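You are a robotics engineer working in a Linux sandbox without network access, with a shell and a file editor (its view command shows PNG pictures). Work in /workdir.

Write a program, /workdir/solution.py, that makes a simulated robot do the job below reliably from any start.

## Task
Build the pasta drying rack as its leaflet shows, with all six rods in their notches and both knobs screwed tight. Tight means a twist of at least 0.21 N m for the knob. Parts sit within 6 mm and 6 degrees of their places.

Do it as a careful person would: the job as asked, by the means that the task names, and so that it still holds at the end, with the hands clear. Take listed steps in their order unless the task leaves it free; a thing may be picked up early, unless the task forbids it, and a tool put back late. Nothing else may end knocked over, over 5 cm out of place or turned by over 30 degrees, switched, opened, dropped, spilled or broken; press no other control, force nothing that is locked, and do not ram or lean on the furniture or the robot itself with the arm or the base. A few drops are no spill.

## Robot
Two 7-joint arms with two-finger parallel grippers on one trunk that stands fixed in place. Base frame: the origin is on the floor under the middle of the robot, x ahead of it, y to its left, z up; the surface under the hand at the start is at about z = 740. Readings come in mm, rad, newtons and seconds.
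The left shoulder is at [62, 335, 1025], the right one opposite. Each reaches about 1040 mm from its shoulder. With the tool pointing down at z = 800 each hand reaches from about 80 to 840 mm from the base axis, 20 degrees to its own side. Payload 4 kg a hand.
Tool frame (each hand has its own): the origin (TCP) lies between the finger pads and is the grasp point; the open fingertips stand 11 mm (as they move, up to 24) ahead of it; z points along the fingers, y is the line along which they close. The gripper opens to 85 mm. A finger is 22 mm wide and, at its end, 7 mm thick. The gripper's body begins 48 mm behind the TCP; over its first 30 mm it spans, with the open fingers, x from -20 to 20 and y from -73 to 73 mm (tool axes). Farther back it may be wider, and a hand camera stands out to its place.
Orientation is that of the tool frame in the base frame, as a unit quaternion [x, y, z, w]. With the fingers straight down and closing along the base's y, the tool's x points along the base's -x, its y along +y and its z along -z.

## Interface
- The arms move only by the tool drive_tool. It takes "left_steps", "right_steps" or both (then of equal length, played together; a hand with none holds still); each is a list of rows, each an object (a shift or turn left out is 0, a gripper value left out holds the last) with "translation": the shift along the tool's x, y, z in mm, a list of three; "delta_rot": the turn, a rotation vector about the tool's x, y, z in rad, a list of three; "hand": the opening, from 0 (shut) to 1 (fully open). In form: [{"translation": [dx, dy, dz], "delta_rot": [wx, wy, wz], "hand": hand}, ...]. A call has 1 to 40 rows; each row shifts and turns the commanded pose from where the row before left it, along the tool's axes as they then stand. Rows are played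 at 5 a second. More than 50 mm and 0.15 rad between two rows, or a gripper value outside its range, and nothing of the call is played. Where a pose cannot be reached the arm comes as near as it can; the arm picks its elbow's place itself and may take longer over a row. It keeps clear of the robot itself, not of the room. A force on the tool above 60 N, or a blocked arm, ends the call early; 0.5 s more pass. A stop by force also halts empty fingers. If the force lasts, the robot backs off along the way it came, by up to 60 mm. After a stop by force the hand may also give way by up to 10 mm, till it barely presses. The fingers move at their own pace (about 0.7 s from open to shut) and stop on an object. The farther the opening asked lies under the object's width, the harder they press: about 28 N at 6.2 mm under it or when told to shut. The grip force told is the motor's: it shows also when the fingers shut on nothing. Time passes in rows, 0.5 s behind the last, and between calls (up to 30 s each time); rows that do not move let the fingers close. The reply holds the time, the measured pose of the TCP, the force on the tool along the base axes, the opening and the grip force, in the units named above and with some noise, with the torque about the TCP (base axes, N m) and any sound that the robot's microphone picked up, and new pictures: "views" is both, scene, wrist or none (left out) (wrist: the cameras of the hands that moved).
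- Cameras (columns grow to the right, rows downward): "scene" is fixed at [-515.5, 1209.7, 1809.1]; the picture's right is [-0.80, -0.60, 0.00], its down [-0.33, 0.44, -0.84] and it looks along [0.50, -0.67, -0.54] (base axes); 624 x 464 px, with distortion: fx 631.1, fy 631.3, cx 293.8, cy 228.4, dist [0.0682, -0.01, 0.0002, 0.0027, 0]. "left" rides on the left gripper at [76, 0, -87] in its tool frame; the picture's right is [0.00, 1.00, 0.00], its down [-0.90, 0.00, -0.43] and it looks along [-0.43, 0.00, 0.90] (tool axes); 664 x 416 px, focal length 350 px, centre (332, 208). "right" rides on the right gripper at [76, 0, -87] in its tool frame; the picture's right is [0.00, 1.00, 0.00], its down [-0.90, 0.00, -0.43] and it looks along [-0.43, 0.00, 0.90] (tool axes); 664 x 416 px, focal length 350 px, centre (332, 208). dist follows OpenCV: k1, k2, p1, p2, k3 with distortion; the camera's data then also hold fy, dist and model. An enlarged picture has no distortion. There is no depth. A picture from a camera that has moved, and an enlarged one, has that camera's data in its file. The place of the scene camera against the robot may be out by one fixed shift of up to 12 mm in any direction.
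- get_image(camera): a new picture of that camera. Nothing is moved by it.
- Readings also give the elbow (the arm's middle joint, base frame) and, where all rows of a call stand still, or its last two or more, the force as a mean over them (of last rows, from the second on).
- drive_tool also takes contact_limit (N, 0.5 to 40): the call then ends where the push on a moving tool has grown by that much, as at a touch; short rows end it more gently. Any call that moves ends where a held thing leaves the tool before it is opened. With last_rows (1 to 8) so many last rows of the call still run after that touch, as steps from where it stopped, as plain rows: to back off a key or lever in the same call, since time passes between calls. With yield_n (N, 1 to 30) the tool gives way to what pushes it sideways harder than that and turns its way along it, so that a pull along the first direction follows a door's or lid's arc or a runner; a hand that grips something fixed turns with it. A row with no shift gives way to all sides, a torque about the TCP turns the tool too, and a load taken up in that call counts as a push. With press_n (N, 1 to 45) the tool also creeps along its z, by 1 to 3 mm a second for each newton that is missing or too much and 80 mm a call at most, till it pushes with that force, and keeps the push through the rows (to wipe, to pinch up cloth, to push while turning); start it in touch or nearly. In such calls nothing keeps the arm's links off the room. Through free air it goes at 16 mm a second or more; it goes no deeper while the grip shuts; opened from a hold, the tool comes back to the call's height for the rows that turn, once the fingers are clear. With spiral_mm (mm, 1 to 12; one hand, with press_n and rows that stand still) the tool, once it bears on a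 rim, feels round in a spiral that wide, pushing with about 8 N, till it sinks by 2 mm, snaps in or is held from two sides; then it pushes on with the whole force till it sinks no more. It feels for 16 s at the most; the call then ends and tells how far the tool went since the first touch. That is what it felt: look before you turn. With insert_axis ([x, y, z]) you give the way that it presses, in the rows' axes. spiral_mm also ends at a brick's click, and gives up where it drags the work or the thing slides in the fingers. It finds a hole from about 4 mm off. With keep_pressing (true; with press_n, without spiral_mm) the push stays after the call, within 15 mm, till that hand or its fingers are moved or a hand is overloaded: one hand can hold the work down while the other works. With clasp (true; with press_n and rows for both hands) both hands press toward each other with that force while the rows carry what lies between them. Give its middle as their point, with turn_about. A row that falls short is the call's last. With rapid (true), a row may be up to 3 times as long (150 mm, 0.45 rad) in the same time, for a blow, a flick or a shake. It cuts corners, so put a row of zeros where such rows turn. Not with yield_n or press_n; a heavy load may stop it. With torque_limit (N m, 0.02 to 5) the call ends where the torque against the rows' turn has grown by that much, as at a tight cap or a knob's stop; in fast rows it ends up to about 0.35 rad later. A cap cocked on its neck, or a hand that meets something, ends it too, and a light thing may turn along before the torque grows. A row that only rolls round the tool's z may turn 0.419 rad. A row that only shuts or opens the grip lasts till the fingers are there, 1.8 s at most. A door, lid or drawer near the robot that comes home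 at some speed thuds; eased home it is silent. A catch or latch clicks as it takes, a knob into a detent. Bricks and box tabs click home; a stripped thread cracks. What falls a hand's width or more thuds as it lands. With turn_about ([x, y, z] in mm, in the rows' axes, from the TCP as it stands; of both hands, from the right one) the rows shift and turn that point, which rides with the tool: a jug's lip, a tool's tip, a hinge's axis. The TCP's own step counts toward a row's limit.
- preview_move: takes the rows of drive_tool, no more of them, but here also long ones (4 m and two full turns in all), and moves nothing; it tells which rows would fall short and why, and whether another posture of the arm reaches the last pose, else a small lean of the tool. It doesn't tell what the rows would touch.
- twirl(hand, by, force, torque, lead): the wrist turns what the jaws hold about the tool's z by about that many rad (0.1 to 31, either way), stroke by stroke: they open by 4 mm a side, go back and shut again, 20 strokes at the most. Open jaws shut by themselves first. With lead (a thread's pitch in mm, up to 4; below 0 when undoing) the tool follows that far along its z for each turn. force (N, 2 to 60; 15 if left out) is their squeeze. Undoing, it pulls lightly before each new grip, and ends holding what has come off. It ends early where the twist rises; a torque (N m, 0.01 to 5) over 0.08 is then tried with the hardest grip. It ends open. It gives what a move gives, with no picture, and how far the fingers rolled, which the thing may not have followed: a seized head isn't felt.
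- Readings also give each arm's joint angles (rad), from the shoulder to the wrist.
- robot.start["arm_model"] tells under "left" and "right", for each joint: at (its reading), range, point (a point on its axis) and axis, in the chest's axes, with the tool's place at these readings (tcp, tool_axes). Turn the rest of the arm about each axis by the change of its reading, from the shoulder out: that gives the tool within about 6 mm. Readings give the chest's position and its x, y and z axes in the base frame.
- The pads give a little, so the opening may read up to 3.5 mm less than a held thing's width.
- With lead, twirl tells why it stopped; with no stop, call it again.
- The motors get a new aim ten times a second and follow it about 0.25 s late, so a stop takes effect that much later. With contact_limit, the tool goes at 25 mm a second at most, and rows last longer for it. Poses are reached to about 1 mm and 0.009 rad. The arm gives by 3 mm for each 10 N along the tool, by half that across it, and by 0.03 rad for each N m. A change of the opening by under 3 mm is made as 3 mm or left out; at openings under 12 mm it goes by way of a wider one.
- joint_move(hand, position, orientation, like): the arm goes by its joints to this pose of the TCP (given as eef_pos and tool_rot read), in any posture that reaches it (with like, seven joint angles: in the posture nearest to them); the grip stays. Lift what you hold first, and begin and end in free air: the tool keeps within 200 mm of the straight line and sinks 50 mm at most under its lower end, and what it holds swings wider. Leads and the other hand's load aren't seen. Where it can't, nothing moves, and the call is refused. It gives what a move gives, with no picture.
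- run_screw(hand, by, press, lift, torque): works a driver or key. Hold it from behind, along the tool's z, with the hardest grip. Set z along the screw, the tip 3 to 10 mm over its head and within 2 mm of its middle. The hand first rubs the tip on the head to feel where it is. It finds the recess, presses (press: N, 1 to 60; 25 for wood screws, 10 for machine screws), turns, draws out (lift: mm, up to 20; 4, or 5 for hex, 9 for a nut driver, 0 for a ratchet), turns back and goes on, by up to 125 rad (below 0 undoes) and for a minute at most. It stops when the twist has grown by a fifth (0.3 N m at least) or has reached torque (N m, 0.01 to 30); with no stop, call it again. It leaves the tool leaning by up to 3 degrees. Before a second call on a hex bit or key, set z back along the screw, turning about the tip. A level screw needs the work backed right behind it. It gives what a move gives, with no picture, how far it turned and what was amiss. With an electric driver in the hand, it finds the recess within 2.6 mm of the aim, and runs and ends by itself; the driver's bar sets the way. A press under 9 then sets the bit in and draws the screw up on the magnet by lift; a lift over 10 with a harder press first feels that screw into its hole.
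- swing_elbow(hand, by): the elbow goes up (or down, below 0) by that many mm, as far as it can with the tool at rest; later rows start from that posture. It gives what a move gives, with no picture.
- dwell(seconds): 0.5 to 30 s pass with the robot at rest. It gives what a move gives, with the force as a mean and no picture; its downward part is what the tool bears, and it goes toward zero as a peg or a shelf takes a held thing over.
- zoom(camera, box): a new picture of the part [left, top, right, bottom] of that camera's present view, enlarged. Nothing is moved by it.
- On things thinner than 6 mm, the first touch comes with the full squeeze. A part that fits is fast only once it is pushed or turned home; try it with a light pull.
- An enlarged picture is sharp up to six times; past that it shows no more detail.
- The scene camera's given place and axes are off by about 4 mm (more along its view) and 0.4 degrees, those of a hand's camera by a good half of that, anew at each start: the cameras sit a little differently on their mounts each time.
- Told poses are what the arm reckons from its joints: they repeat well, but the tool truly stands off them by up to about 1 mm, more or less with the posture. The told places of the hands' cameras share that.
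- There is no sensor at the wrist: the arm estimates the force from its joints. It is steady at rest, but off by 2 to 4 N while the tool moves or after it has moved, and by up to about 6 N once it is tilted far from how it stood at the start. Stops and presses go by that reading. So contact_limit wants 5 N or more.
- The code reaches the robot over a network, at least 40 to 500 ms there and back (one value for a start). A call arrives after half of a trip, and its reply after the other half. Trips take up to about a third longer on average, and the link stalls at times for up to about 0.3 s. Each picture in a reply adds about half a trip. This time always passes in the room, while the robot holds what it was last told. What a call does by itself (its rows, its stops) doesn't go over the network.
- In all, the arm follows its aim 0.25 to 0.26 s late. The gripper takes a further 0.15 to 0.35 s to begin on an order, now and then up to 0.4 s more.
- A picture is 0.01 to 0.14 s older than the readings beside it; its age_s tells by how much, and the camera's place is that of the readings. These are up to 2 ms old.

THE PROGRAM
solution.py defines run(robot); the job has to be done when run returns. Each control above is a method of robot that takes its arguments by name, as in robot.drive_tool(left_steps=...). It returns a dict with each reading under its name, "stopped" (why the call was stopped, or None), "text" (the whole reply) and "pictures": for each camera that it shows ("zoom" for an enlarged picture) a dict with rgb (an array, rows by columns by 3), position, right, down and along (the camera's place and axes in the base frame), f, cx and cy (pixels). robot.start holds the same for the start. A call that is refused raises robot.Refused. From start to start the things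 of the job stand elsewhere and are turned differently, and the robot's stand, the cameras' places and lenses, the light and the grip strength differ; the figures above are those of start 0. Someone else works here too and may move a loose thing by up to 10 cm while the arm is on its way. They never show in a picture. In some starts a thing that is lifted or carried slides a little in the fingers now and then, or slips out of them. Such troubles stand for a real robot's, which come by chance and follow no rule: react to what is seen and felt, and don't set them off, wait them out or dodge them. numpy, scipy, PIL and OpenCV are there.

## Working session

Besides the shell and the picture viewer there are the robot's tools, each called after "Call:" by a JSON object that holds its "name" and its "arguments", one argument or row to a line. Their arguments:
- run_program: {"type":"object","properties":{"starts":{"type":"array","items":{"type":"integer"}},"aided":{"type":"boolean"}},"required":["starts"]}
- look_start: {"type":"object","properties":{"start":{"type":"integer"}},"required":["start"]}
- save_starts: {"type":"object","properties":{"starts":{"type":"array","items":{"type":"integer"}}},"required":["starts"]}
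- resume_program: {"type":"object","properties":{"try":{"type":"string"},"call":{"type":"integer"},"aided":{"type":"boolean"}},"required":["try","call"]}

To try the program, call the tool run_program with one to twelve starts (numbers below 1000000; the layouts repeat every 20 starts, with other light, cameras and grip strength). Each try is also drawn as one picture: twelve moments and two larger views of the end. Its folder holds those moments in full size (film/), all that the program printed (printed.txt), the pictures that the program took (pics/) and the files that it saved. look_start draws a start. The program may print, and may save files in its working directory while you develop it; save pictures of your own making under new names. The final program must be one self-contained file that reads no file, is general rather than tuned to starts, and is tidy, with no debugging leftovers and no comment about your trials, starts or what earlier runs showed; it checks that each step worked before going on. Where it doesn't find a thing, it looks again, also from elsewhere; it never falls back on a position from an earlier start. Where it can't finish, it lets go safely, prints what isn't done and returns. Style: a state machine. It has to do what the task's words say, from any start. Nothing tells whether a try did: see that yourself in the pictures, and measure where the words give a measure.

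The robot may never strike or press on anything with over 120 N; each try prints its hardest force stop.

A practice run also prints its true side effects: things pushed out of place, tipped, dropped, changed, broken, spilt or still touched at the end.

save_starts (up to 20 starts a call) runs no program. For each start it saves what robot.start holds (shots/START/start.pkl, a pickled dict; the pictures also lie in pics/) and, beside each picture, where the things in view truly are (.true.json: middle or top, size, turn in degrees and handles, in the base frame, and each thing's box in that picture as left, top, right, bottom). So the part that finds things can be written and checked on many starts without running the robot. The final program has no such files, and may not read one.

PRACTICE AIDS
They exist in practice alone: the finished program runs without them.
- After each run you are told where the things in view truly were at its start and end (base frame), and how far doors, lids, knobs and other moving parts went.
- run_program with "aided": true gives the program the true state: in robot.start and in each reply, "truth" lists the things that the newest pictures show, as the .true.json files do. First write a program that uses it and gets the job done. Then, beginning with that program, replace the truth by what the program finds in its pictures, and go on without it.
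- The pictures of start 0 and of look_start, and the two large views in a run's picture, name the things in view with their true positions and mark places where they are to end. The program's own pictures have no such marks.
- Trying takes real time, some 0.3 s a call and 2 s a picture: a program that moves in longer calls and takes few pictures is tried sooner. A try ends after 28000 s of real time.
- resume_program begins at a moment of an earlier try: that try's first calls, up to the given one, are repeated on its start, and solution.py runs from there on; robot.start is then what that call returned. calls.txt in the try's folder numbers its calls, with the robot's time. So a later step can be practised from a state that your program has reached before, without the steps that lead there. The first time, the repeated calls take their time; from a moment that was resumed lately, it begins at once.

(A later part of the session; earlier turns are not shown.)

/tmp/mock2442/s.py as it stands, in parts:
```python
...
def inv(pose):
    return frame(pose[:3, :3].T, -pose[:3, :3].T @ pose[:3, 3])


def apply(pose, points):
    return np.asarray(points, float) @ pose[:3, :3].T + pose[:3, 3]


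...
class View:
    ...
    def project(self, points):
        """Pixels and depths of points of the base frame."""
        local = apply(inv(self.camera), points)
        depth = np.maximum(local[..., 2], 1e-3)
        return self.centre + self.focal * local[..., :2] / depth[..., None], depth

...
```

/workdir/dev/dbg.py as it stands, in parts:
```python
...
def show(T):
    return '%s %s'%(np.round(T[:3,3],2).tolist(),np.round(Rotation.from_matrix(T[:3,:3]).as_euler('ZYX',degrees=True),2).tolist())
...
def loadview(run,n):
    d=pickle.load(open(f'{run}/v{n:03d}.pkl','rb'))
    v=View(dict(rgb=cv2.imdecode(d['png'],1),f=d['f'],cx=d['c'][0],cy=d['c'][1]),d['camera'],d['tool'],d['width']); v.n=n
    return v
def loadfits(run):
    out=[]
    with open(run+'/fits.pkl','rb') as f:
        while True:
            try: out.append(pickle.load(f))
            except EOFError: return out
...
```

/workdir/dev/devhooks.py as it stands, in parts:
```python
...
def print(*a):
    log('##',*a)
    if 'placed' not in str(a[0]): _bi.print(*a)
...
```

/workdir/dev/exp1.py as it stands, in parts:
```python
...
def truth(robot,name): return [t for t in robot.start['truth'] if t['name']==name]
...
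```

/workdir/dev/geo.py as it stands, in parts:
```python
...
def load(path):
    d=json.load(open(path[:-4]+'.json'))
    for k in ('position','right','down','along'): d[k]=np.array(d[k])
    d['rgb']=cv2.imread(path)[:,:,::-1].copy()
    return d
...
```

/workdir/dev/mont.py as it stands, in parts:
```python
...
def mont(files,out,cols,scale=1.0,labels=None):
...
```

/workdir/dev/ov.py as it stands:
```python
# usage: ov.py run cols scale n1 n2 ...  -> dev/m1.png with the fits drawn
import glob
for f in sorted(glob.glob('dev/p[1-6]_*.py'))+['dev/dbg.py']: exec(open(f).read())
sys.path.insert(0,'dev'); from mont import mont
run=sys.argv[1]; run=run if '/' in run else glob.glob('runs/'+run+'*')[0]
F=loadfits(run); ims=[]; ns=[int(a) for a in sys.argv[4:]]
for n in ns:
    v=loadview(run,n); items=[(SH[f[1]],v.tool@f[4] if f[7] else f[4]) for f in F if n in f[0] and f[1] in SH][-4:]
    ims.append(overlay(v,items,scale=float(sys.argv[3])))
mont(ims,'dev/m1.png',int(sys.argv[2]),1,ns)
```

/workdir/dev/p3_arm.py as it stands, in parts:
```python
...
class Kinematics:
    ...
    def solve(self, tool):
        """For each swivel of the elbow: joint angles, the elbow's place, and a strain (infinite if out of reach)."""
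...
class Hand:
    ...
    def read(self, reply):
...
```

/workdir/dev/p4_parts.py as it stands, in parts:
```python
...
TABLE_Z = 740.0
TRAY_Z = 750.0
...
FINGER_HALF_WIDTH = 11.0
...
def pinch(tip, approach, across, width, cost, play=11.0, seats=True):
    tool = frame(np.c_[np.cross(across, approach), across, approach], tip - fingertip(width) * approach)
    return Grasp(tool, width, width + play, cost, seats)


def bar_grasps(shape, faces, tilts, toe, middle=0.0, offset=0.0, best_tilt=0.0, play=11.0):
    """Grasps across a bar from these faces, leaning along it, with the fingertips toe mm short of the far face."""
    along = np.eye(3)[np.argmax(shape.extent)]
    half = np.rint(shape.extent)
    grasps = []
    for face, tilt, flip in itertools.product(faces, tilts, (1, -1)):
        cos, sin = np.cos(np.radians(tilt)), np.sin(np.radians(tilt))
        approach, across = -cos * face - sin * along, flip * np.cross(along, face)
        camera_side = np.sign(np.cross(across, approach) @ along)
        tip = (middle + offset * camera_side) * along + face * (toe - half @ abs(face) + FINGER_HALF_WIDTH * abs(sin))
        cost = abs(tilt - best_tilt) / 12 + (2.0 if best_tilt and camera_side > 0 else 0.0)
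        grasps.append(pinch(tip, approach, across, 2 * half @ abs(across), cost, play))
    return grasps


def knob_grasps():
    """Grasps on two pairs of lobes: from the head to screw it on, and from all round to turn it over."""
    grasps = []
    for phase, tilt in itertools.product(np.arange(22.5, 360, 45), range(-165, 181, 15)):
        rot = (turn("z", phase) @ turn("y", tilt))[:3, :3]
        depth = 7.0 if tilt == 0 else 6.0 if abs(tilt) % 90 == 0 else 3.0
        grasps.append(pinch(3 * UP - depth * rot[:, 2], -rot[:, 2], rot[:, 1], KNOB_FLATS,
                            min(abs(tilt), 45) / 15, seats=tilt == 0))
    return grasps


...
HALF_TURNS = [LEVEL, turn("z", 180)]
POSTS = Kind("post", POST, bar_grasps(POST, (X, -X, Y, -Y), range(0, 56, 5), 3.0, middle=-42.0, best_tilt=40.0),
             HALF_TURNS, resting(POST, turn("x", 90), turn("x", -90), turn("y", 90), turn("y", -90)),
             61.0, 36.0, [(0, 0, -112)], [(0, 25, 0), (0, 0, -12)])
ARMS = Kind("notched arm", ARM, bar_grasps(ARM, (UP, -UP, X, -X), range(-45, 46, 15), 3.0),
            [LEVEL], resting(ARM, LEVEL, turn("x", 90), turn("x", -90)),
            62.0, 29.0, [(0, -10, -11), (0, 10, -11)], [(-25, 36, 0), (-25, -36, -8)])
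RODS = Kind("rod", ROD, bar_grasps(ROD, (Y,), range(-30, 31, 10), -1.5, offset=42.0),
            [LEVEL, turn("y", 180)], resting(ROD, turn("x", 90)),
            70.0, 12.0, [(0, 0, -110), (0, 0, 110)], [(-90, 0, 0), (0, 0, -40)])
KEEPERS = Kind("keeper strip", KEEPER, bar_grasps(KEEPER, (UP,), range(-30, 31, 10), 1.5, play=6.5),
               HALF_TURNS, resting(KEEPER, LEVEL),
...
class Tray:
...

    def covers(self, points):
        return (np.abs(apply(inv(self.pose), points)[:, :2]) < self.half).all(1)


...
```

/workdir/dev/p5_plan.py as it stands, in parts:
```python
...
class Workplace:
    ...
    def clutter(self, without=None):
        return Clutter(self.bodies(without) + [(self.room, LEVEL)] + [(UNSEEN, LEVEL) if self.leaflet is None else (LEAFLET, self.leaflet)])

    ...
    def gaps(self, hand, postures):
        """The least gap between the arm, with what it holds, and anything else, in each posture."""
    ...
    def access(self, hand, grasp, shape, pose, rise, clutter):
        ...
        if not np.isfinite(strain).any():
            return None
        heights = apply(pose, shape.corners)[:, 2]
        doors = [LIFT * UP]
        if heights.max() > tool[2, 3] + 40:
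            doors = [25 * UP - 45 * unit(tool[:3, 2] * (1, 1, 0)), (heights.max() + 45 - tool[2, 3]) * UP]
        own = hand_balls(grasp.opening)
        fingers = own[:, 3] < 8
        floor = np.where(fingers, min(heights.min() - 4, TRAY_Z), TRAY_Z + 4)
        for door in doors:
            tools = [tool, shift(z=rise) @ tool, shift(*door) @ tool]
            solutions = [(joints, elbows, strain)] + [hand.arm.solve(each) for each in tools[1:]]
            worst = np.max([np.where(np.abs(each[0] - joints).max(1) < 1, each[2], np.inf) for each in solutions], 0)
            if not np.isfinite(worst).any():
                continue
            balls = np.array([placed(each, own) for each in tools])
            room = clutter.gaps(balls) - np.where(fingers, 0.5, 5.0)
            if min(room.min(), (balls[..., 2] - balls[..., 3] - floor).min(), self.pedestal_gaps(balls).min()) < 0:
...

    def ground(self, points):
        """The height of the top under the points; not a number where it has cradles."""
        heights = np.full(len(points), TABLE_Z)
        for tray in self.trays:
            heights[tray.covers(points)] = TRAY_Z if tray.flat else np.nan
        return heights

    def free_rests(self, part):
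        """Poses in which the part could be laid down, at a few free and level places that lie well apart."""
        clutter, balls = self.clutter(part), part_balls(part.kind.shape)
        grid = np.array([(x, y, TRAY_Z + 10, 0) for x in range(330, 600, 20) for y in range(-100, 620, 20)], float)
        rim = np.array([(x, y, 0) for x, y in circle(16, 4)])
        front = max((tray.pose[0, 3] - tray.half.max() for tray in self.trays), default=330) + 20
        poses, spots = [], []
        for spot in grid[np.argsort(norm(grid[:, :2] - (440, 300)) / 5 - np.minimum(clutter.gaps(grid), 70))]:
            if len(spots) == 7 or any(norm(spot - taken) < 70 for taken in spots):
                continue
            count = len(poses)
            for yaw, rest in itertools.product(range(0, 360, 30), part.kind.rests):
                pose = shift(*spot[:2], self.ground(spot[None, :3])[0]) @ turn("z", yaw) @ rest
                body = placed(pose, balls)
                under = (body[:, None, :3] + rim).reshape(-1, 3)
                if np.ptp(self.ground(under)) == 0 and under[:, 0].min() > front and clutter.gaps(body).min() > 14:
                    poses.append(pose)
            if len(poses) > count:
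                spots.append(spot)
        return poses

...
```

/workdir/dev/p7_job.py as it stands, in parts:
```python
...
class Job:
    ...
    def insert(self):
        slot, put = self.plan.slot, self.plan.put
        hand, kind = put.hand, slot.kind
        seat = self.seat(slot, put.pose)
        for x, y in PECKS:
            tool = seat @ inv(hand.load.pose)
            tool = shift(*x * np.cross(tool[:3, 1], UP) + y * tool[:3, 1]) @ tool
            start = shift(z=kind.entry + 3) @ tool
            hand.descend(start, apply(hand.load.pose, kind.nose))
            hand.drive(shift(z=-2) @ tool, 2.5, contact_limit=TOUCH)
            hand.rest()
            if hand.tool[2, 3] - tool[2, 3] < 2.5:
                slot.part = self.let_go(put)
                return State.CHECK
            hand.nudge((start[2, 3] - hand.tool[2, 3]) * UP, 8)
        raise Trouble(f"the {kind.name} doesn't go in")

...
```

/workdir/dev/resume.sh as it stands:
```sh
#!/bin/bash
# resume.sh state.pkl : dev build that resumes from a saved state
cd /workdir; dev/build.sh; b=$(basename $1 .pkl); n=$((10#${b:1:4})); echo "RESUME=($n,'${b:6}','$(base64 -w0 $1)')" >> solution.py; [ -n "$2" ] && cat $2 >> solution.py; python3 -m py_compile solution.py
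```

View /workdir/runs/012_start15/film.png

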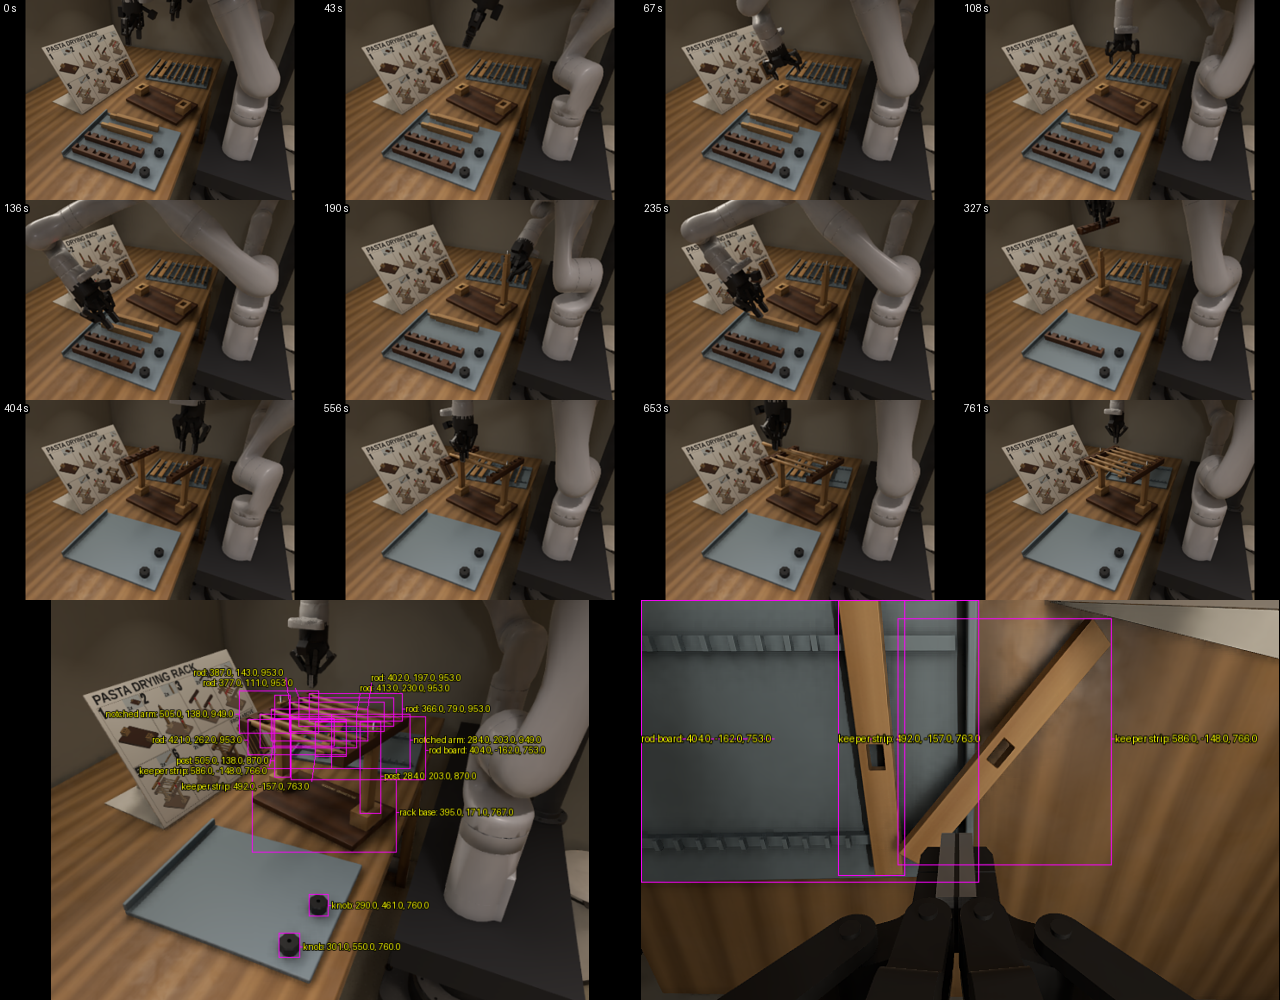

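```bash
cd /workdir; python3 dev/ov.py 012 2 1.0 1 3; tail -25 runs/012_start15/calls.txt; cat runs/012_start15/printed.txt
```

```text
567 730.0 s get_image
568 731.3 s drive_tool
569 732.5 s dwell
570 732.6 s get_image
571 733.8 s dwell
572 735.6 s drive_tool
573 739.6 s joint_move
574 742.6 s joint_move
575 743.7 s dwell
576 743.8 s zoom
577 745.1 s drive_tool
578 746.2 s dwell
579 746.3 s zoom
580 747.7 s drive_tool
581 749.0 s drive_tool
582 749.8 s drive_tool
583 750.6 s drive_tool
584 752.4 s drive_tool
585 753.5 s dwell
586 754.7 s drive_tool
587 755.8 s dwell
588 757.4 s drive_tool
589 758.5 s dwell
590 758.7 s get_image
591 760.5 s joint_move
ALIGN: the keeper strip slipped out of the right hand
```

View /workdir/dev/m1.png

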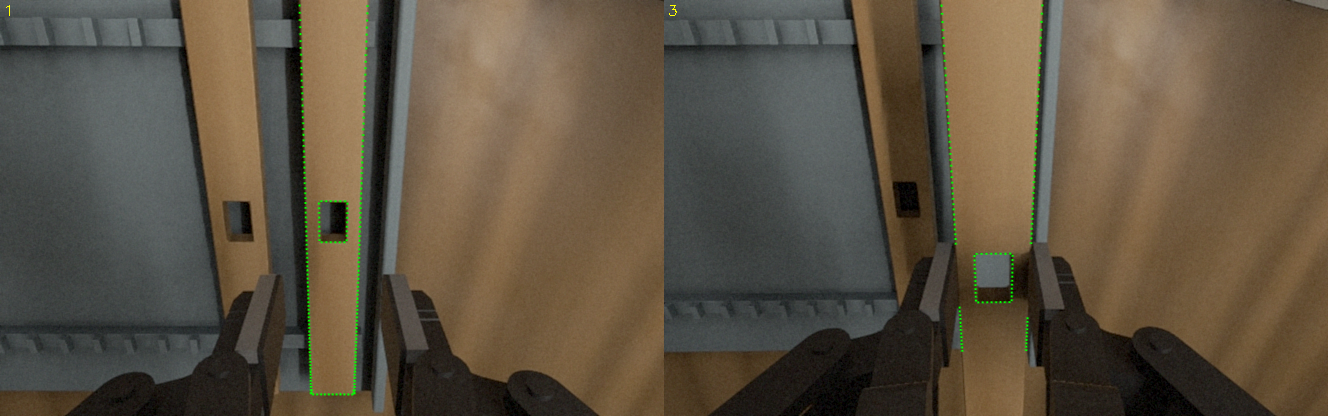

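```bash
cd /workdir; grep -n "STATE pick\|\*" runs/011_start15/log.txt | cut -c1-170; grep -n "\*" runs/00[5-9]*/log.txt runs/010*/log.txt | cut -c1-170 | head -30
```

```text
31: 123.1 STATE pick call 58 post left tilt 40/49 [446.0, 417.0, 764.0] [90.0, 0.0, 90.0] -> [284.5, 203.7, 869.5] [163.6, 0.1, 0.1]
37: 148.4    fit post* [17] [-4.3, 0.0, 13.8] [89.9, 0.3, -128.8] d [0.04 0.78 -0.00 0.88 -0.09 -0.01] sup 0.93 len 185
42: 162.5    fit post* [18] [-5.7, 0.0, 16.3] [89.9, 0.4, -130.2] d [-0.04 -2.81 -0.56 -1.39 -0.07 0.01] sup 0.76 len 206
44: 164.7    fit post* [19] [-5.6, 0.0, 16.4] [89.9, 0.3, -130.1] d [0.01 -0.06 -0.10 0.08 0.00 -0.00] sup 0.78 len 206
60: 218.6 STATE pick call 137 post left tilt 40/49 [446.0, 355.0, 764.0] [90.0, 0.0, 90.0] -> [505.0, 137.6, 869.4] [163.3, -0.0, 0.0]
67: 247.8    fit post* [24] [-4.7, -0.1, 14.2] [90.0, 0.0, -129.7] d [-0.07 0.98 0.02 0.14 0.04 0.01] sup 0.87 len 189
73: 263.9    fit post* [25] [-6.2, -0.1, 15.9] [90.1, 0.1, -130.5] d [-0.00 -2.27 0.06 -0.79 -0.14 -0.00] sup 1.00 len 189
75: 266.2    fit post* [26] [-6.3, -0.1, 15.9] [90.1, 0.1, -130.4] d [0.02 -0.04 0.05 0.11 0.02 0.01] sup 0.79 len 206
91: 298.8 STATE pick call 195 notched arm left tilt 0/0 [449.0, 549.0, 761.0] [-90.0, 0.0, 0.0] -> [504.8, 137.8, 948.4] [163.5, -0.1, -0.0]
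97: 323.3    fit arm* [31] [-0.2, -0.1, 14.2] [90.4, -0.4, 179.8] d [-0.14 -0.34 0.40 -0.32 0.06 0.11] sup 0.90 len 332
101: 330.5    fit arm* [32] [-0.3, -0.1, 14.2] [90.2, -0.4, 179.8] d [0.00 -0.13 -0.02 0.06 0.00 0.20] sup 0.89 len 330
103: 333.1    fit arm* [33] [-0.2, -0.2, 14.0] [90.2, -0.4, 179.9] d [-0.01 0.13 0.17 0.07 -0.01 -0.01] sup 0.94 len 330
113: 351.5 STATE pick call 237 notched arm left tilt 0/0 [449.0, 485.0, 761.0] [-90.0, 0.0, 0.0] -> [283.2, 202.0, 947.7] [-16.5, 0.1, 0.0]
119: 373.3    fit arm* [38] [-0.3, -0.1, 15.2] [90.3, -0.3, 179.2] d [-0.07 0.11 -0.21 -0.43 0.16 0.04] sup 0.91 len 336
124: 385.1    fit arm* [39] [-0.1, -0.3, 17.7] [90.4, -0.3, 178.8] d [-0.19 0.24 -2.44 -0.33 0.01 -0.12] sup 0.82 len 346
126: 387.7    fit arm* [40] [-0.2, -0.5, 17.8] [90.3, -0.2, 178.8] d [-0.26 -0.07 -0.11 -0.07 -0.08 0.17] sup 0.84 len 346
136: 406.9 STATE pick call 281 rod left tilt 0/0 [448.0, -160.0, 764.0] [4.0, 0.0, 90.0] -> [386.2, 144.2, 953.2] [73.5, -0.0, 90.1]
142: 433.8    fit rod* [45] [-42.1, -0.2, 17.4] [-90.0, -0.1, -89.2] d [0.25 -0.65 -0.00 0.79 -0.01 -0.00] sup 0.90 len 165
146: 440.6    fit rod* [46] [-42.2, -0.3, 16.6] [-89.9, -0.1, -89.9] d [0.07 0.78 -0.14 -0.74 -0.08 0.00] sup 0.87 len 167
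149: 443.6    fit rod* [47] [-40.9, -0.3, 16.5] [-89.9, -0.1, -90.0] d [0.02 0.05 1.34 -0.09 -0.01 0.00] sup 0.86 len 164
161: 466.4 STATE pick call 331 rod left tilt 0/0 [411.0, -162.0, 764.0] [4.0, 0.0, 90.0] -> [401.6, 198.1, 954.2] [73.5, -0.0, 90.1]
166: 488.9    fit rod* [52] [-42.3, -0.3, 16.3] [-89.9, -0.1, -89.2] d [0.26 -0.20 -0.09 0.56 0.05 0.00] sup 0.90 len 164
170: 495.6    fit rod* [53] [-42.2, -0.2, 16.3] [-89.9, -0.1, -90.4] d [-0.06 -0.02 0.18 -1.24 0.02 -0.00] sup 0.91 len 166
173: 498.4    fit rod* [54] [-42.0, -0.4, 16.3] [-89.8, -0.1, -90.4] d [0.23 0.07 0.19 -0.01 -0.12 0.00] sup 0.96 len 166
185: 521.0 STATE pick call 380 rod left tilt 0/0 [263.0, -171.0, 764.0] [4.0, 0.0, 90.0] -> [411.0, 231.1, 954.1] [73.5, -0.0, 90.1]
190: 540.6    fit rod* [59] [-41.5, -0.3, 16.3] [-89.8, 0.2, -90.1] d [0.33 -0.04 0.20 0.19 0.20 0.00] sup 0.92 len 167
194: 548.1    fit rod* [60] [-41.6, -0.3, 17.3] [-89.9, 0.2, -90.4] d [0.00 -1.04 -0.09 -0.29 0.03 -0.00] sup 0.81 len 167
197: 550.8    fit rod* [61] [-40.2, -0.4, 17.3] [-89.8, 0.2, -90.4] d [0.09 -0.01 1.42 -0.01 -0.06 0.00] sup 0.95 len 170
209: 573.5 STATE pick call 427 rod left tilt 0/0 [300.0, -169.0, 764.0] [4.0, 0.0, 90.0] -> [375.5, 112.1, 954.3] [73.5, -0.0, 90.1]
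215: 594.7    fit rod* [66] [-41.8, -0.2, 17.1] [-90.1, -0.0, -89.6] d [0.15 0.37 0.14 0.35 -0.21 0.00] sup 0.90 len 164
219: 601.1    fit rod* [67] [-41.5, -0.3, 16.5] [-89.9, 0.0, -90.5] d [0.19 0.59 0.23 -0.86 -0.21 0.00] sup 0.88 len 166
222: 604.0    fit rod* [68] [-41.5, -0.4, 16.5] [-89.8, 0.0, -90.4] d [0.06 -0.02 0.06 0.05 -0.05 0.00] sup 0.93 len 164
234: 626.4 STATE pick call 475 rod left tilt 0/0 [374.0, -164.0, 764.0] [4.0, 0.0, 90.0] -> [421.3, 264.1, 954.3] [73.5, -0.0, 90.1]
239: 648.5    fit rod* [73] [-42.7, -0.0, 16.7] [-90.2, -0.1, -89.2] d [0.01 -0.18 -0.79 0.75 -0.16 -0.00] sup 0.92 len 164
243: 655.8    fit rod* [74] [-42.8, -0.1, 17.3] [-90.0, -0.1, -89.7] d [0.13 -0.53 -0.10 -0.52 -0.16 -0.00] sup 0.80 len 167
246: 658.6    fit rod* [75] [-41.3, -0.3, 17.3] [-89.9, -0.1, -89.8] d [0.15 0.03 1.42 -0.09 -0.10 0.00] sup 0.92 len 167
258: 681.1 STATE pick call 524 rod left tilt 0/0 [337.0, -166.0, 764.0] [4.0, 0.0, 90.0] -> [365.6, 79.6, 953.8] [73.5, -0.0, 90.1]
264: 702.1    fit rod* [80] [-42.0, -0.4, 16.7] [-89.8, 0.0, -89.8] d [0.39 0.12 0.14 0.18 0.26 0.00] sup 0.91 len 167
268: 709.1    fit rod* [81] [-40.7, -0.5, 15.7] [-89.8, 0.0, -91.3] d [0.10 1.05 1.28 -1.59 -0.08 0.00] sup 0.90 len 163
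271: 711.9    fit rod* [82] [-39.2, -0.2, 15.6] [-89.9, 0.0, -91.5] d [-0.24 0.08 1.50 -0.14 0.13 -0.00] sup 0.87 len 167
283: 732.5 STATE pick call 570 keeper strip left tilt 0/0 [537.0, -154.0, 763.0] [-176.0, 0.0, 0.0] -> [503.4, 139.1, 964.6] [-16.5, 0.1, 0.0]
```

```bash
cd /workdir; python3 - <<'E'
def sub(f,a,b):
    s=open(f).read(); assert s.count(a)==1,(f,a,s.count(a)); open(f,'w').write(s.replace(a,b))
s=open('dev/p4_parts.py').read()
a=s.index('def bar_grasps'); b=s.index('def knob_grasps')
s=s[:a]+'''def bar_grasps(shape, faces, tilts, toes, middle=0.0, offset=0.0, best_tilt=0.0, play=11.0):
    """Grasps across a bar from these faces, leaning along it, with the fingertips short of the far face by a toe."""
    along = np.eye(3)[np.argmax(shape.extent)]
    half = np.rint(shape.extent)
    grasps = []
    for toe, face, tilt, flip in itertools.product(toes, faces, tilts, (1, -1)):
        cos, sin = np.cos(np.radians(tilt)), np.sin(np.radians(tilt))
        approach, across = -cos * face - sin * along, flip * np.cross(along, face)
        camera_side = np.sign(np.cross(across, approach) @ along)
        tip = (middle + offset * camera_side) * along + face * (toe - half @ abs(face) + FINGER_HALF_WIDTH * abs(sin))
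        cost = abs(tilt - best_tilt) / 12 + (2.0 if best_tilt and camera_side > 0 else 0.0) + (toe - toes[0]) / 2
        grasps.append(pinch(tip, approach, across, 2 * half @ abs(across), cost, play))
    return grasps


'''+s[b:]
s=s.replace('range(0, 56, 5), 3.0,','range(0, 56, 5), (3, 7),').replace('range(-45, 46, 15), 3.0)','range(-45, 46, 15), (3, 7))')
s=s.replace('range(-30, 31, 10), -1.5,','range(-30, 31, 10), (-4.5, 1.2),').replace('range(-30, 31, 10), 1.5,','range(-30, 31, 10), (-3, 1.2),')
open('dev/p4_parts.py','w').write(s)
sub('dev/p5_plan.py','''        floor = np.where(fingers, min(heights.min() - 4, TRAY_Z), TRAY_Z + 4)
''','''        floor = self.ground(apply(tool, own[:, :3]), 4.0) + np.where(fingers, 0.3, 5.0)
''')
sub('dev/p5_plan.py','''    def ground(self, points):
        """The height of the top under the points; not a number where it has cradles."""
        heights = np.full(len(points), TABLE_Z)
        for tray in self.trays:
            heights[tray.covers(points)] = TRAY_Z if tray.flat else np.nan
        return heights
''','''    def ground(self, points, margin=0.0):
        """The height of the top under the points."""
        heights = np.full(len(points), TABLE_Z)
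        for tray in self.trays:
            heights[tray.covers(points, margin)] = TRAY_Z
        return heights
''')
sub('dev/p4_parts.py','''    def covers(self, points):
        return (np.abs(apply(inv(self.pose), points)[:, :2]) < self.half).all(1)''','''    def covers(self, points, margin=0.0):
        return (np.abs(apply(inv(self.pose), points)[:, :2]) < self.half + margin).all(1)''')
sub('dev/p5_plan.py','''                if np.ptp(self.ground(under)) == 0 and under[:, 0].min() > front and clutter.gaps(body).min() > 14:''','''                level = np.ptp(self.ground(under)) == 0 and all(t.flat or not t.covers(under).any() for t in self.trays)
                if level and under[:, 0].min() > front and clutter.gaps(body).min() > 14:''')
sub('dev/p7_job.py','''            if hand.tool[2, 3] - tool[2, 3] < 2.5:''','''            if hand.tool[2, 3] - tool[2, 3] < min(kind.entry - 2.5, 6):''')
E
grep -n "room = clutter.gaps" -B8 -A8 dev/p5_plan.py
```

```text
204-        floor = self.ground(apply(tool, own[:, :3]), 4.0) + np.where(fingers, 0.3, 5.0)
205-        for door in doors:
206-            tools = [tool, shift(z=rise) @ tool, shift(*door) @ tool]
207-            solutions = [(joints, elbows, strain)] + [hand.arm.solve(each) for each in tools[1:]]
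208-            worst = np.max([np.where(np.abs(each[0] - joints).max(1) < 1, each[2], np.inf) for each in solutions], 0)
209-            if not np.isfinite(worst).any():
210-                continue
211-            balls = np.array([placed(each, own) for each in tools])
212:            room = clutter.gaps(balls) - np.where(fingers, 0.5, 5.0)
213-            if min(room.min(), (balls[..., 2] - balls[..., 3] - floor).min(), self.pedestal_gaps(balls).min()) < 0:
214-                continue
215-            tightness = 2.0 / (1 + room[:, fingers].min()) + 10.0 / (5 + room[:, ~fingers].min())
216-            for k in np.argsort(worst)[:4]:
217-                links = [link_balls(hand.arm.shoulder, solution[1][k], each[:3, 3] - hand.arm.wrist * each[:3, 2])
218-                         for solution, each in zip(solutions, tools)]
219-                if np.isfinite(worst[k]) and clutter.gaps(np.array(links)).min() > 20:
220-                    return Access(hand, grasp, pose, door, joints[k], worst[k] + tightness + grasp.cost / 2)
```

```bash
cd /workdir; export OMP_NUM_THREADS=1; timeout 500 python3 dev/mock.py 15 | tail -1; dev/resume.sh runs/011_start15/s0570_choose.pkl
```

```text
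15 sim 909 s, calls 635, pics 116, real 10 s, built 14 /tmp/mock2690
```

Call:
{"name": "resume_program", "arguments": {
  "try": "runs/011_start15",
  "call": 570,
  "aided": true
}}

```text
start 15: the program ran to its end; ended at 754 s after 15 calls; force stops 0; side effects: none; picture: runs/013_start15/film.png
truly, at the start (base frame, mm): rack base middle [395.0, 171.0, 767.0], turned -16.0 degrees; post middle [446.0, 355.0, 764.0], turned 90.0 degrees; notched arm middle [449.0, 485.0, 761.0], turned -90.0 degrees; keeper strip middle [492.0, -157.0, 763.0], turned -176.0 degrees; post middle [446.0, 417.0, 764.0], turned 90.0 degrees; notched arm middle [449.0, 549.0, 761.0], turned -90.0 degrees; keeper strip middle [537.0, -154.0, 763.0], turned -176.0 degrees; rod middle [263.0, -171.0, 764.0], turned -86.0 degrees; rod middle [300.0, -169.0, 764.0], turned -86.0 degrees; rod middle [337.0, -166.0, 764.0], turned -86.0 degrees; rod middle [374.0, -164.0, 764.0], turned -86.0 degrees; rod middle [411.0, -162.0, 764.0], turned -86.0 degrees; rod middle [448.0, -160.0, 764.0], turned -86.0 degrees; knob middle [301.0, 550.0, 760.0], turned -45.0 degrees; knob middle [290.0, 461.0, 760.0], turned -149.0 degrees; pasta rack leaflet middle [738.0, 151.0, 873.0], turned -98.0 degrees
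truly, at the end (base frame, mm): rack base middle [395.0, 171.0, 767.0], turned -16.0 degrees; post middle [505.0, 138.0, 870.0], turned 163.0 degrees; notched arm middle [284.0, 203.0, 949.0], turned -17.0 degrees; keeper strip middle [492.0, -157.0, 763.0], turned -177.0 degrees; post middle [284.0, 203.0, 870.0], turned 163.0 degrees; notched arm middle [505.0, 138.0, 949.0], turned 163.0 degrees; keeper strip middle [537.0, -154.0, 763.0], turned -177.0 degrees; rod middle [413.0, 230.0, 953.0], turned -17.0 degrees; rod middle [377.0, 111.0, 953.0], turned -16.0 degrees; rod middle [366.0, 79.0, 953.0], turned -16.0 degrees; rod middle [421.0, 262.0, 953.0], turned -17.0 degrees; rod middle [402.0, 197.0, 953.0], turned -16.0 degrees; rod middle [387.0, 143.0, 953.0], turned -16.0 degrees; knob middle [301.0, 550.0, 760.0], turned -45.0 degrees; knob middle [290.0, 461.0, 760.0], turned -149.0 degrees; rod board middle [404.0, -162.0, 753.0], turned -87.0 degrees
PICK: the fingers met something on their way to the keeper strip
```

```bash
cd /workdir; cat runs/013_start15/log.txt | cut -c1-330
```

```text
 733.8 resumed
 733.8 STATE choose call 571
 733.8 STATE pick call 571 keeper strip right tilt 0/0 [537.0, -154.0, 763.0] [-176.0, 0.0, 0.0] -> [282.9, 204.5, 965.0] [163.5, -0.1, -0.0]
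 739.7   jump left [438.6, 535.8, 1424.9] [70.9, -45.5, 147.1] dq 0.02 dt 3.9
 742.9   jump right [537.0, -154.0, 848.3] [94.0, 0.0, 180.0] dq 0.01 dt 3.2
 744.0   creep [-0.22 0.29 -0.40 0.00 0.00 0.00]
 746.5   creep [0.11 -0.20 -0.40 -0.24 -0.09 -0.00]
 746.5    fit keeper [1, 2] [536.5, -153.8, 762.4] [-176.4, 0.2, 0.4] d [0.44 -0.26 -0.56 0.39 0.16 -0.42] sup 0.96 len 962
 751.0   descended [[-0.43, -0.34, -0.19]] dt 2.9
 753.1    STOP right stopped in row 6 (right hand): the force on the tool changed by as much as was asked; the commanded pose now lies on the row's line, as far along as t
 753.1   guarded right left [ 1.3 -0.2  5.8] F [ 0.5 -1.7  1.6]
 754.2   creep [0.92 -0.35 0.09 0.00 0.00 0.00]
 754.2 ## PICK: the fingers met something on their way to the keeper strip
```

```bash
cd /workdir; cat dev/dbg.py; python3 dev/ov.py 013 1 2.0 1 2
```

```text
import pickle,sys,glob,json
def overlay(view,items,out=None,scale=1,screens=(),gamma=0.75):
    im=cv2.resize(view.rgb[:,:,::-1],None,fx=scale,fy=scale,interpolation=cv2.INTER_CUBIC)
    im=(255*(im/255.)**gamma).astype(np.uint8)
    for k,(shape,pose) in enumerate(items):
        l,_,_=edge_points(shape,apply(inv(pose),view.camera[:3,3]),max(1.0,5*np.median(view.project(pose[None,:3,3])[1])/view.focal/scale))
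        P=apply(pose,l); P=P[view.sees(P,list(items)+list(screens))]
        for u in view.project(P)[0]*scale-0.5:
            cv2.circle(im,(int(u[0]*16),int(u[1]*16)),8,[(0,255,0),(255,255,0),(255,0,255),(0,255,255)][k%4],-1,cv2.LINE_AA,4)
    if out: cv2.imwrite(out,im)
    return im
def told_camera(p):
    u,_,vt=np.linalg.svd(np.c_[p['right'],p['down'],p['along']]); return frame(u@vt,p['position'])
def show(T):
    return '%s %s'%(np.round(T[:3,3],2).tolist(),np.round(Rotation.from_matrix(T[:3,:3]).as_euler('ZYX',degrees=True),2).tolist())
np.set_printoptions(precision=2,suppress=True,linewidth=200)
def loadview(run,n):
    d=pickle.load(open(f'{run}/v{n:03d}.pkl','rb'))
    v=View(dict(rgb=cv2.imdecode(d['png'],1),f=d['f'],cx=d['c'][0],cy=d['c'][1]),d['camera'],d['tool'],d['width']); v.n=n
    return v
def loadfits(run):
    out=[]
    with open(run+'/fits.pkl','rb') as f:
        while True:
            try: out.append(pickle.load(f))
            except EOFError: return out
SH={s.name:s for s in list(globals().values()) if isinstance(s,Shape)}
```

View /workdir/dev/m1.png

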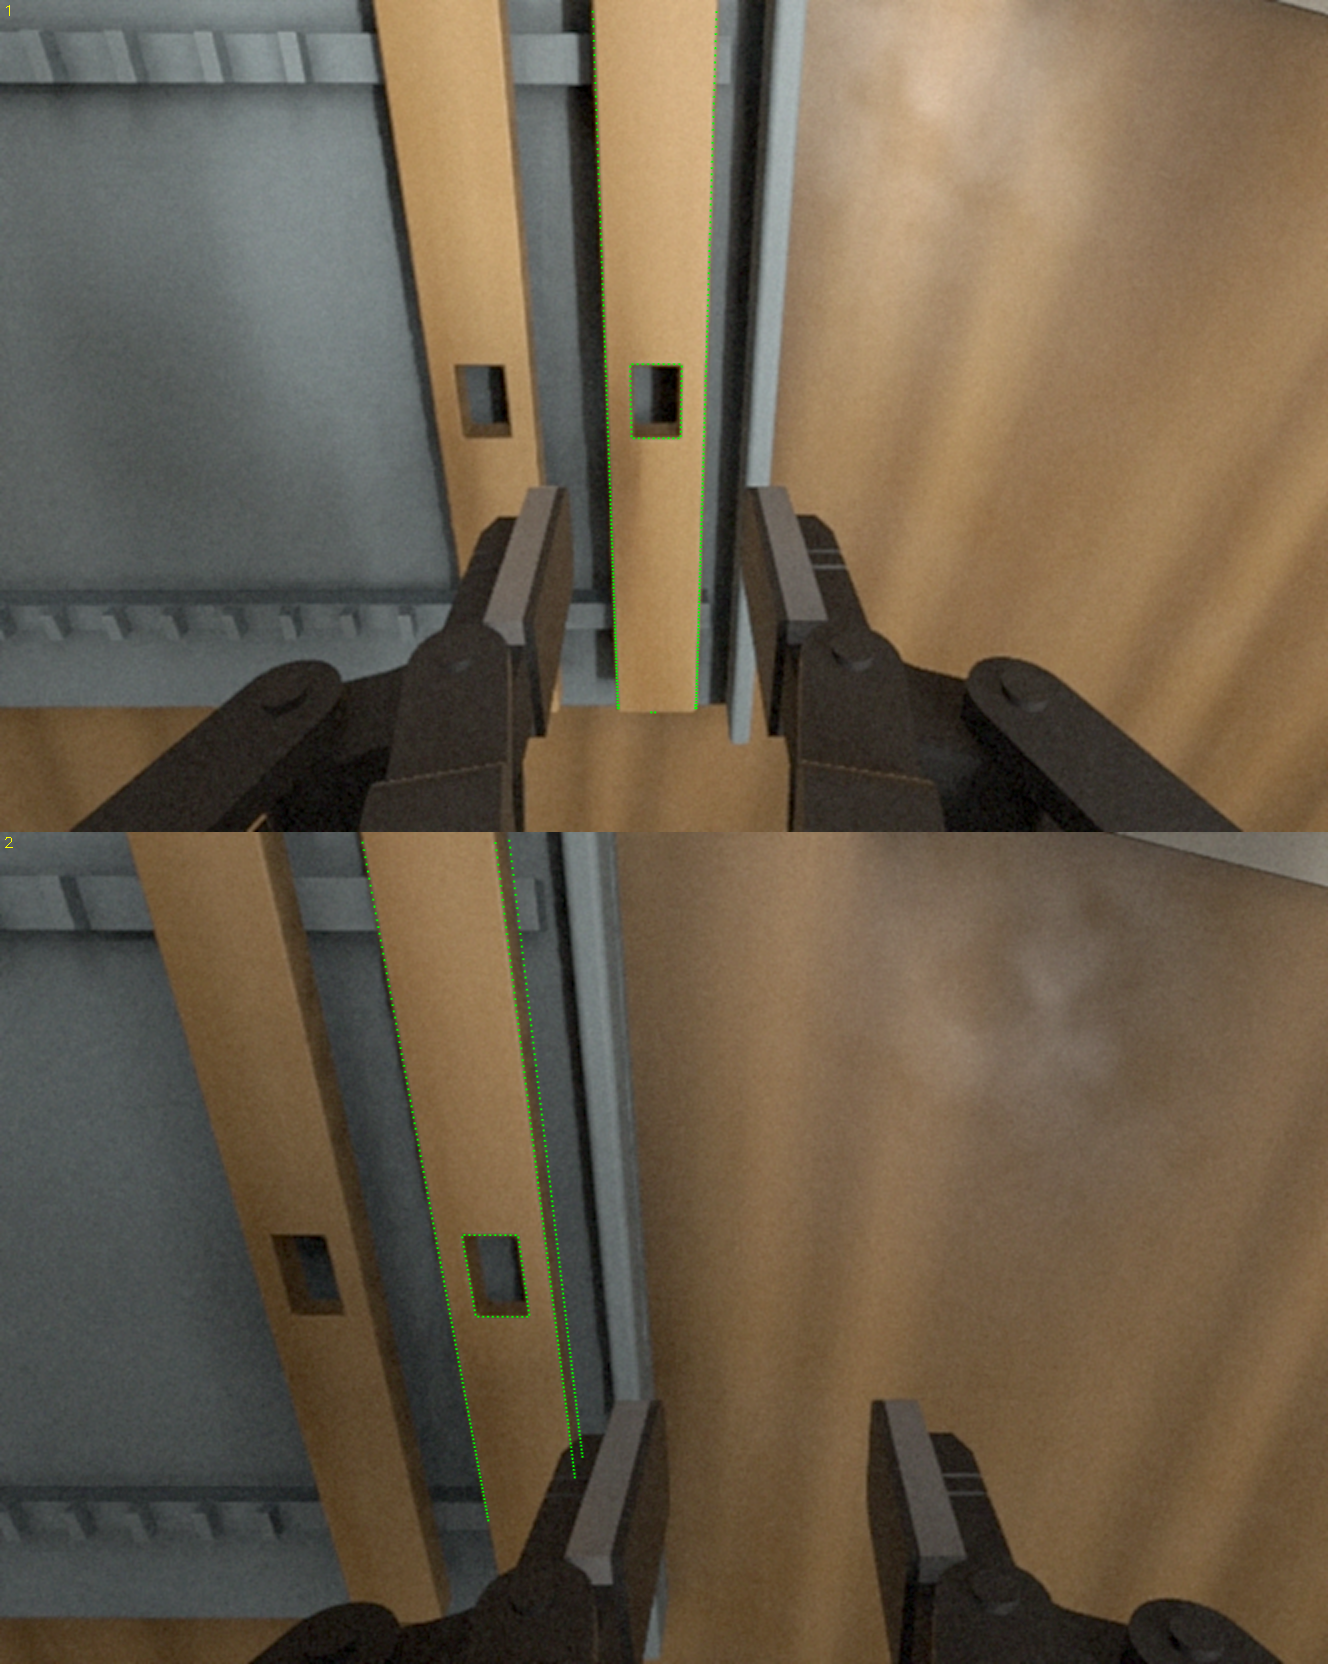

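```bash
cd /workdir; cat > /tmp/a.py <<'E'
import glob
for f in sorted(glob.glob('dev/p[1-6]_*.py'))+['dev/dbg.py']: exec(open(f).read())
v=loadview('runs/013_start15',1); C=inv(v.tool)@v.camera; print(v.width,show(C))
def hit(u,w,x):
    d=C[:3,:3]@np.r_[(np.array([u,w])/2-v.centre)/v.focal,1]; return C[:3,3]+d*(x-C[0,3])/d[0]
for name,u,w in [('pad tip in',747,487),('pad tip out',783,487),('pad top in',787,622),('pad top out',828,622),('link low in',797,516),('link low out',818,516),('link corner',832,533),('link up',872,630),('knuckle',905,665),('L pad tip in',558,487),('L pad tip out',527,487),('L link low',497,518),('L link corner',480,535),('L link up',440,630),('L knuckle',408,670)]:
    print(name,[hit(u,w,x).round(1).tolist() for x in (11,7.5,5)])
v2=loadview('runs/013_start15',2)
K=loadfits('runs/013_start15')[0][4]
def tri(a,b):
    # line parallel to the keeper: solve x,z in keeper frame
    A=[];B=[]
    for vv,(u,w) in ((v,a),(v2,b)):
        Ck=inv(K)@vv.camera; d=Ck[:3,:3]@np.r_[(np.array([u,w])/2-vv.centre)/vv.focal,1]; o=Ck[:3,3]
        A.append([d[2],-d[0]]);B.append(d[2]*o[0]-d[0]*o[2])
    return np.linalg.solve(A,B)
print('rim inner top',tri((764,300),(584,268)),'outer top',tri((787,300),(612,268)))
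E
python3 /tmp/a.py; python3 - <<'E'
import cv2,pickle
d=pickle.load(open('/workdir/runs/013_start15/v002.pkl','rb')); im=cv2.imdecode(d['png'],1)[:,:,::-1]
import numpy as np
im=(255*(im/255.)**0.5).astype('uint8')
cv2.imwrite('/workdir/dev/m1.png',cv2.resize(im[270:416,230:540],None,fx=4,fy=4,interpolation=cv2.INTER_CUBIC))
E
```

```text
32.0 [76.41, 0.99, -85.0] [90.12, 0.19, -25.77]
pad tip in [[11.0, 15.9, 21.4], [7.5, 16.7, 27.1], [5.0, 17.3, 31.1]]
pad tip out [[11.0, 22.3, 21.3], [7.5, 23.5, 27.0], [5.0, 24.3, 31.1]]
pad top in [[11.0, 17.5, -12.9], [7.5, 18.4, -9.0], [5.0, 19.0, -6.3]]
pad top out [[11.0, 23.0, -12.9], [7.5, 24.2, -9.1], [5.0, 25.0, -6.3]]
link low in [[11.0, 23.2, 12.2], [7.5, 24.4, 17.4], [5.0, 25.3, 21.1]]
link low out [[11.0, 26.7, 12.2], [7.5, 28.1, 17.4], [5.0, 29.1, 21.1]]
link corner [[11.0, 28.0, 7.4], [7.5, 29.4, 12.3], [5.0, 30.4, 15.8]]
link up [[11.0, 28.4, -14.4], [7.5, 29.9, -10.7], [5.0, 31.0, -8.0]]
knuckle [[11.0, 30.9, -20.6], [7.5, 32.5, -17.1], [5.0, 33.6, -14.6]]
L pad tip in [[11.0, -17.6, 21.6], [7.5, -18.6, 27.3], [5.0, -19.3, 31.4]]
L pad tip out [[11.0, -23.2, 21.7], [7.5, -24.4, 27.4], [5.0, -25.4, 31.4]]
L link low [[11.0, -26.4, 11.9], [7.5, -27.9, 17.1], [5.0, -28.9, 20.8]]
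L link corner [[11.0, -28.1, 7.2], [7.5, -29.7, 12.1], [5.0, -30.8, 15.6]]
L link up [[11.0, -28.4, -14.1], [7.5, -30.0, -10.3], [5.0, -31.1, -7.6]]
L knuckle [[11.0, -30.4, -21.0], [7.5, -32.1, -17.6], [5.0, -33.3, -15.2]]
rim inner top [-25.92   8.4 ] outer top [-31.66   7.13]
```

View /workdir/dev/m1.png

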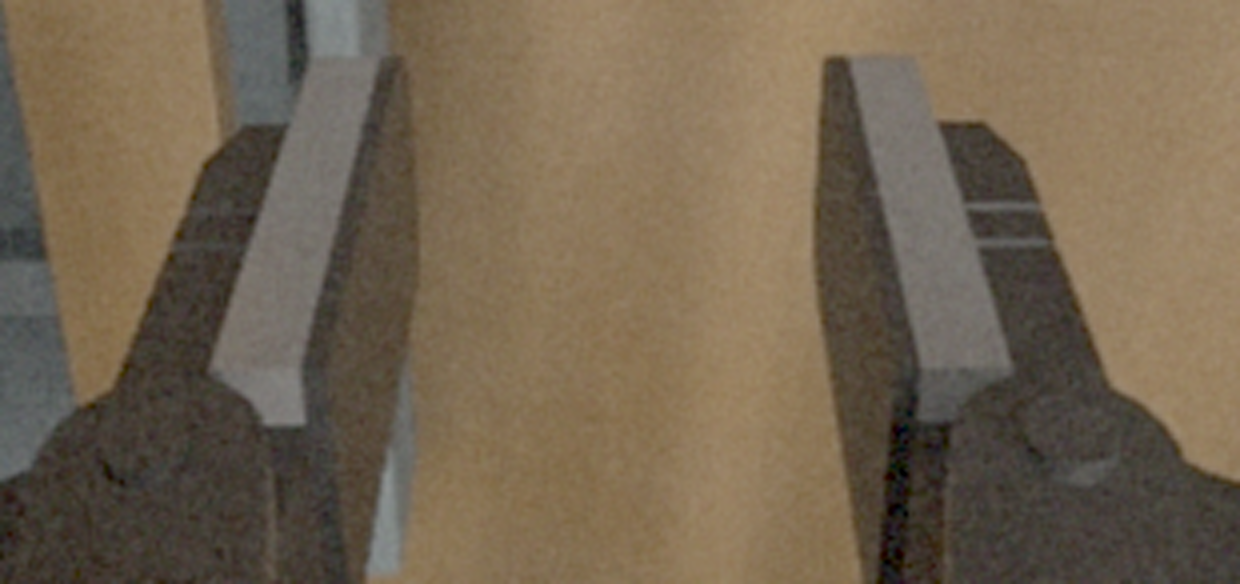

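```bash
cd /workdir; cat >> dev/dbg.py <<'E'
def ortho(view,z,origin,size,res=1.0):
    """picture of plane z; origin pose (x up, y left), size (nx, ny) mm centred"""
    xs=(size[0]/2-(np.arange(int(size[0]/res))+.5)*res); ys=(size[1]/2-(np.arange(int(size[1]/res))+.5)*res)
    P=apply(origin,np.stack(np.broadcast_arrays(xs[:,None],ys[None],0),-1).reshape(-1,3)); P[:,2]=z
    px=view.project(P)[0].reshape(len(xs),len(ys),2)
    im=cv2.remap(view.rgb[:,:,::-1].copy(),(px-0.5).astype(np.float32),None,cv2.INTER_CUBIC)
    return (255*(im/255.)**0.7).astype(np.uint8)
E
cat > /tmp/a.py <<'E'
import glob
for f in sorted(glob.glob('dev/p[1-6]_*.py'))+['dev/dbg.py']: exec(open(f).read())
sys.path.insert(0,'dev'); from mont import mont
ims=[loadview('runs/011_start15',n).rgb[:,:,::-1] for n in range(1,7)]
mont([(255*(i/255.)**0.7).astype(np.uint8) for i in ims],'dev/m1.png',2,1,list(range(1,7)))
for t in pickle.load(open('runs/011_start15/truth.pkl','rb')):
    if 'board' in t['name'] or 'tray' in t['name']: print(t)
E
python3 /tmp/a.py
```

```text
{'name': 'rod board', 'centre': [404.0, -162.0, 753.0], 'size': [260.0, 330.0, 26.0], 'yaw': -86.0, 'tilt': 0, 'foot_top_z': [740.0, 766.0]}
{'name': 'post board', 'centre': [419.0, 455.0, 753.0], 'size': [260.0, 330.0, 26.0], 'yaw': -90.0, 'tilt': 0, 'foot_top_z': [740.0, 766.0]}
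```

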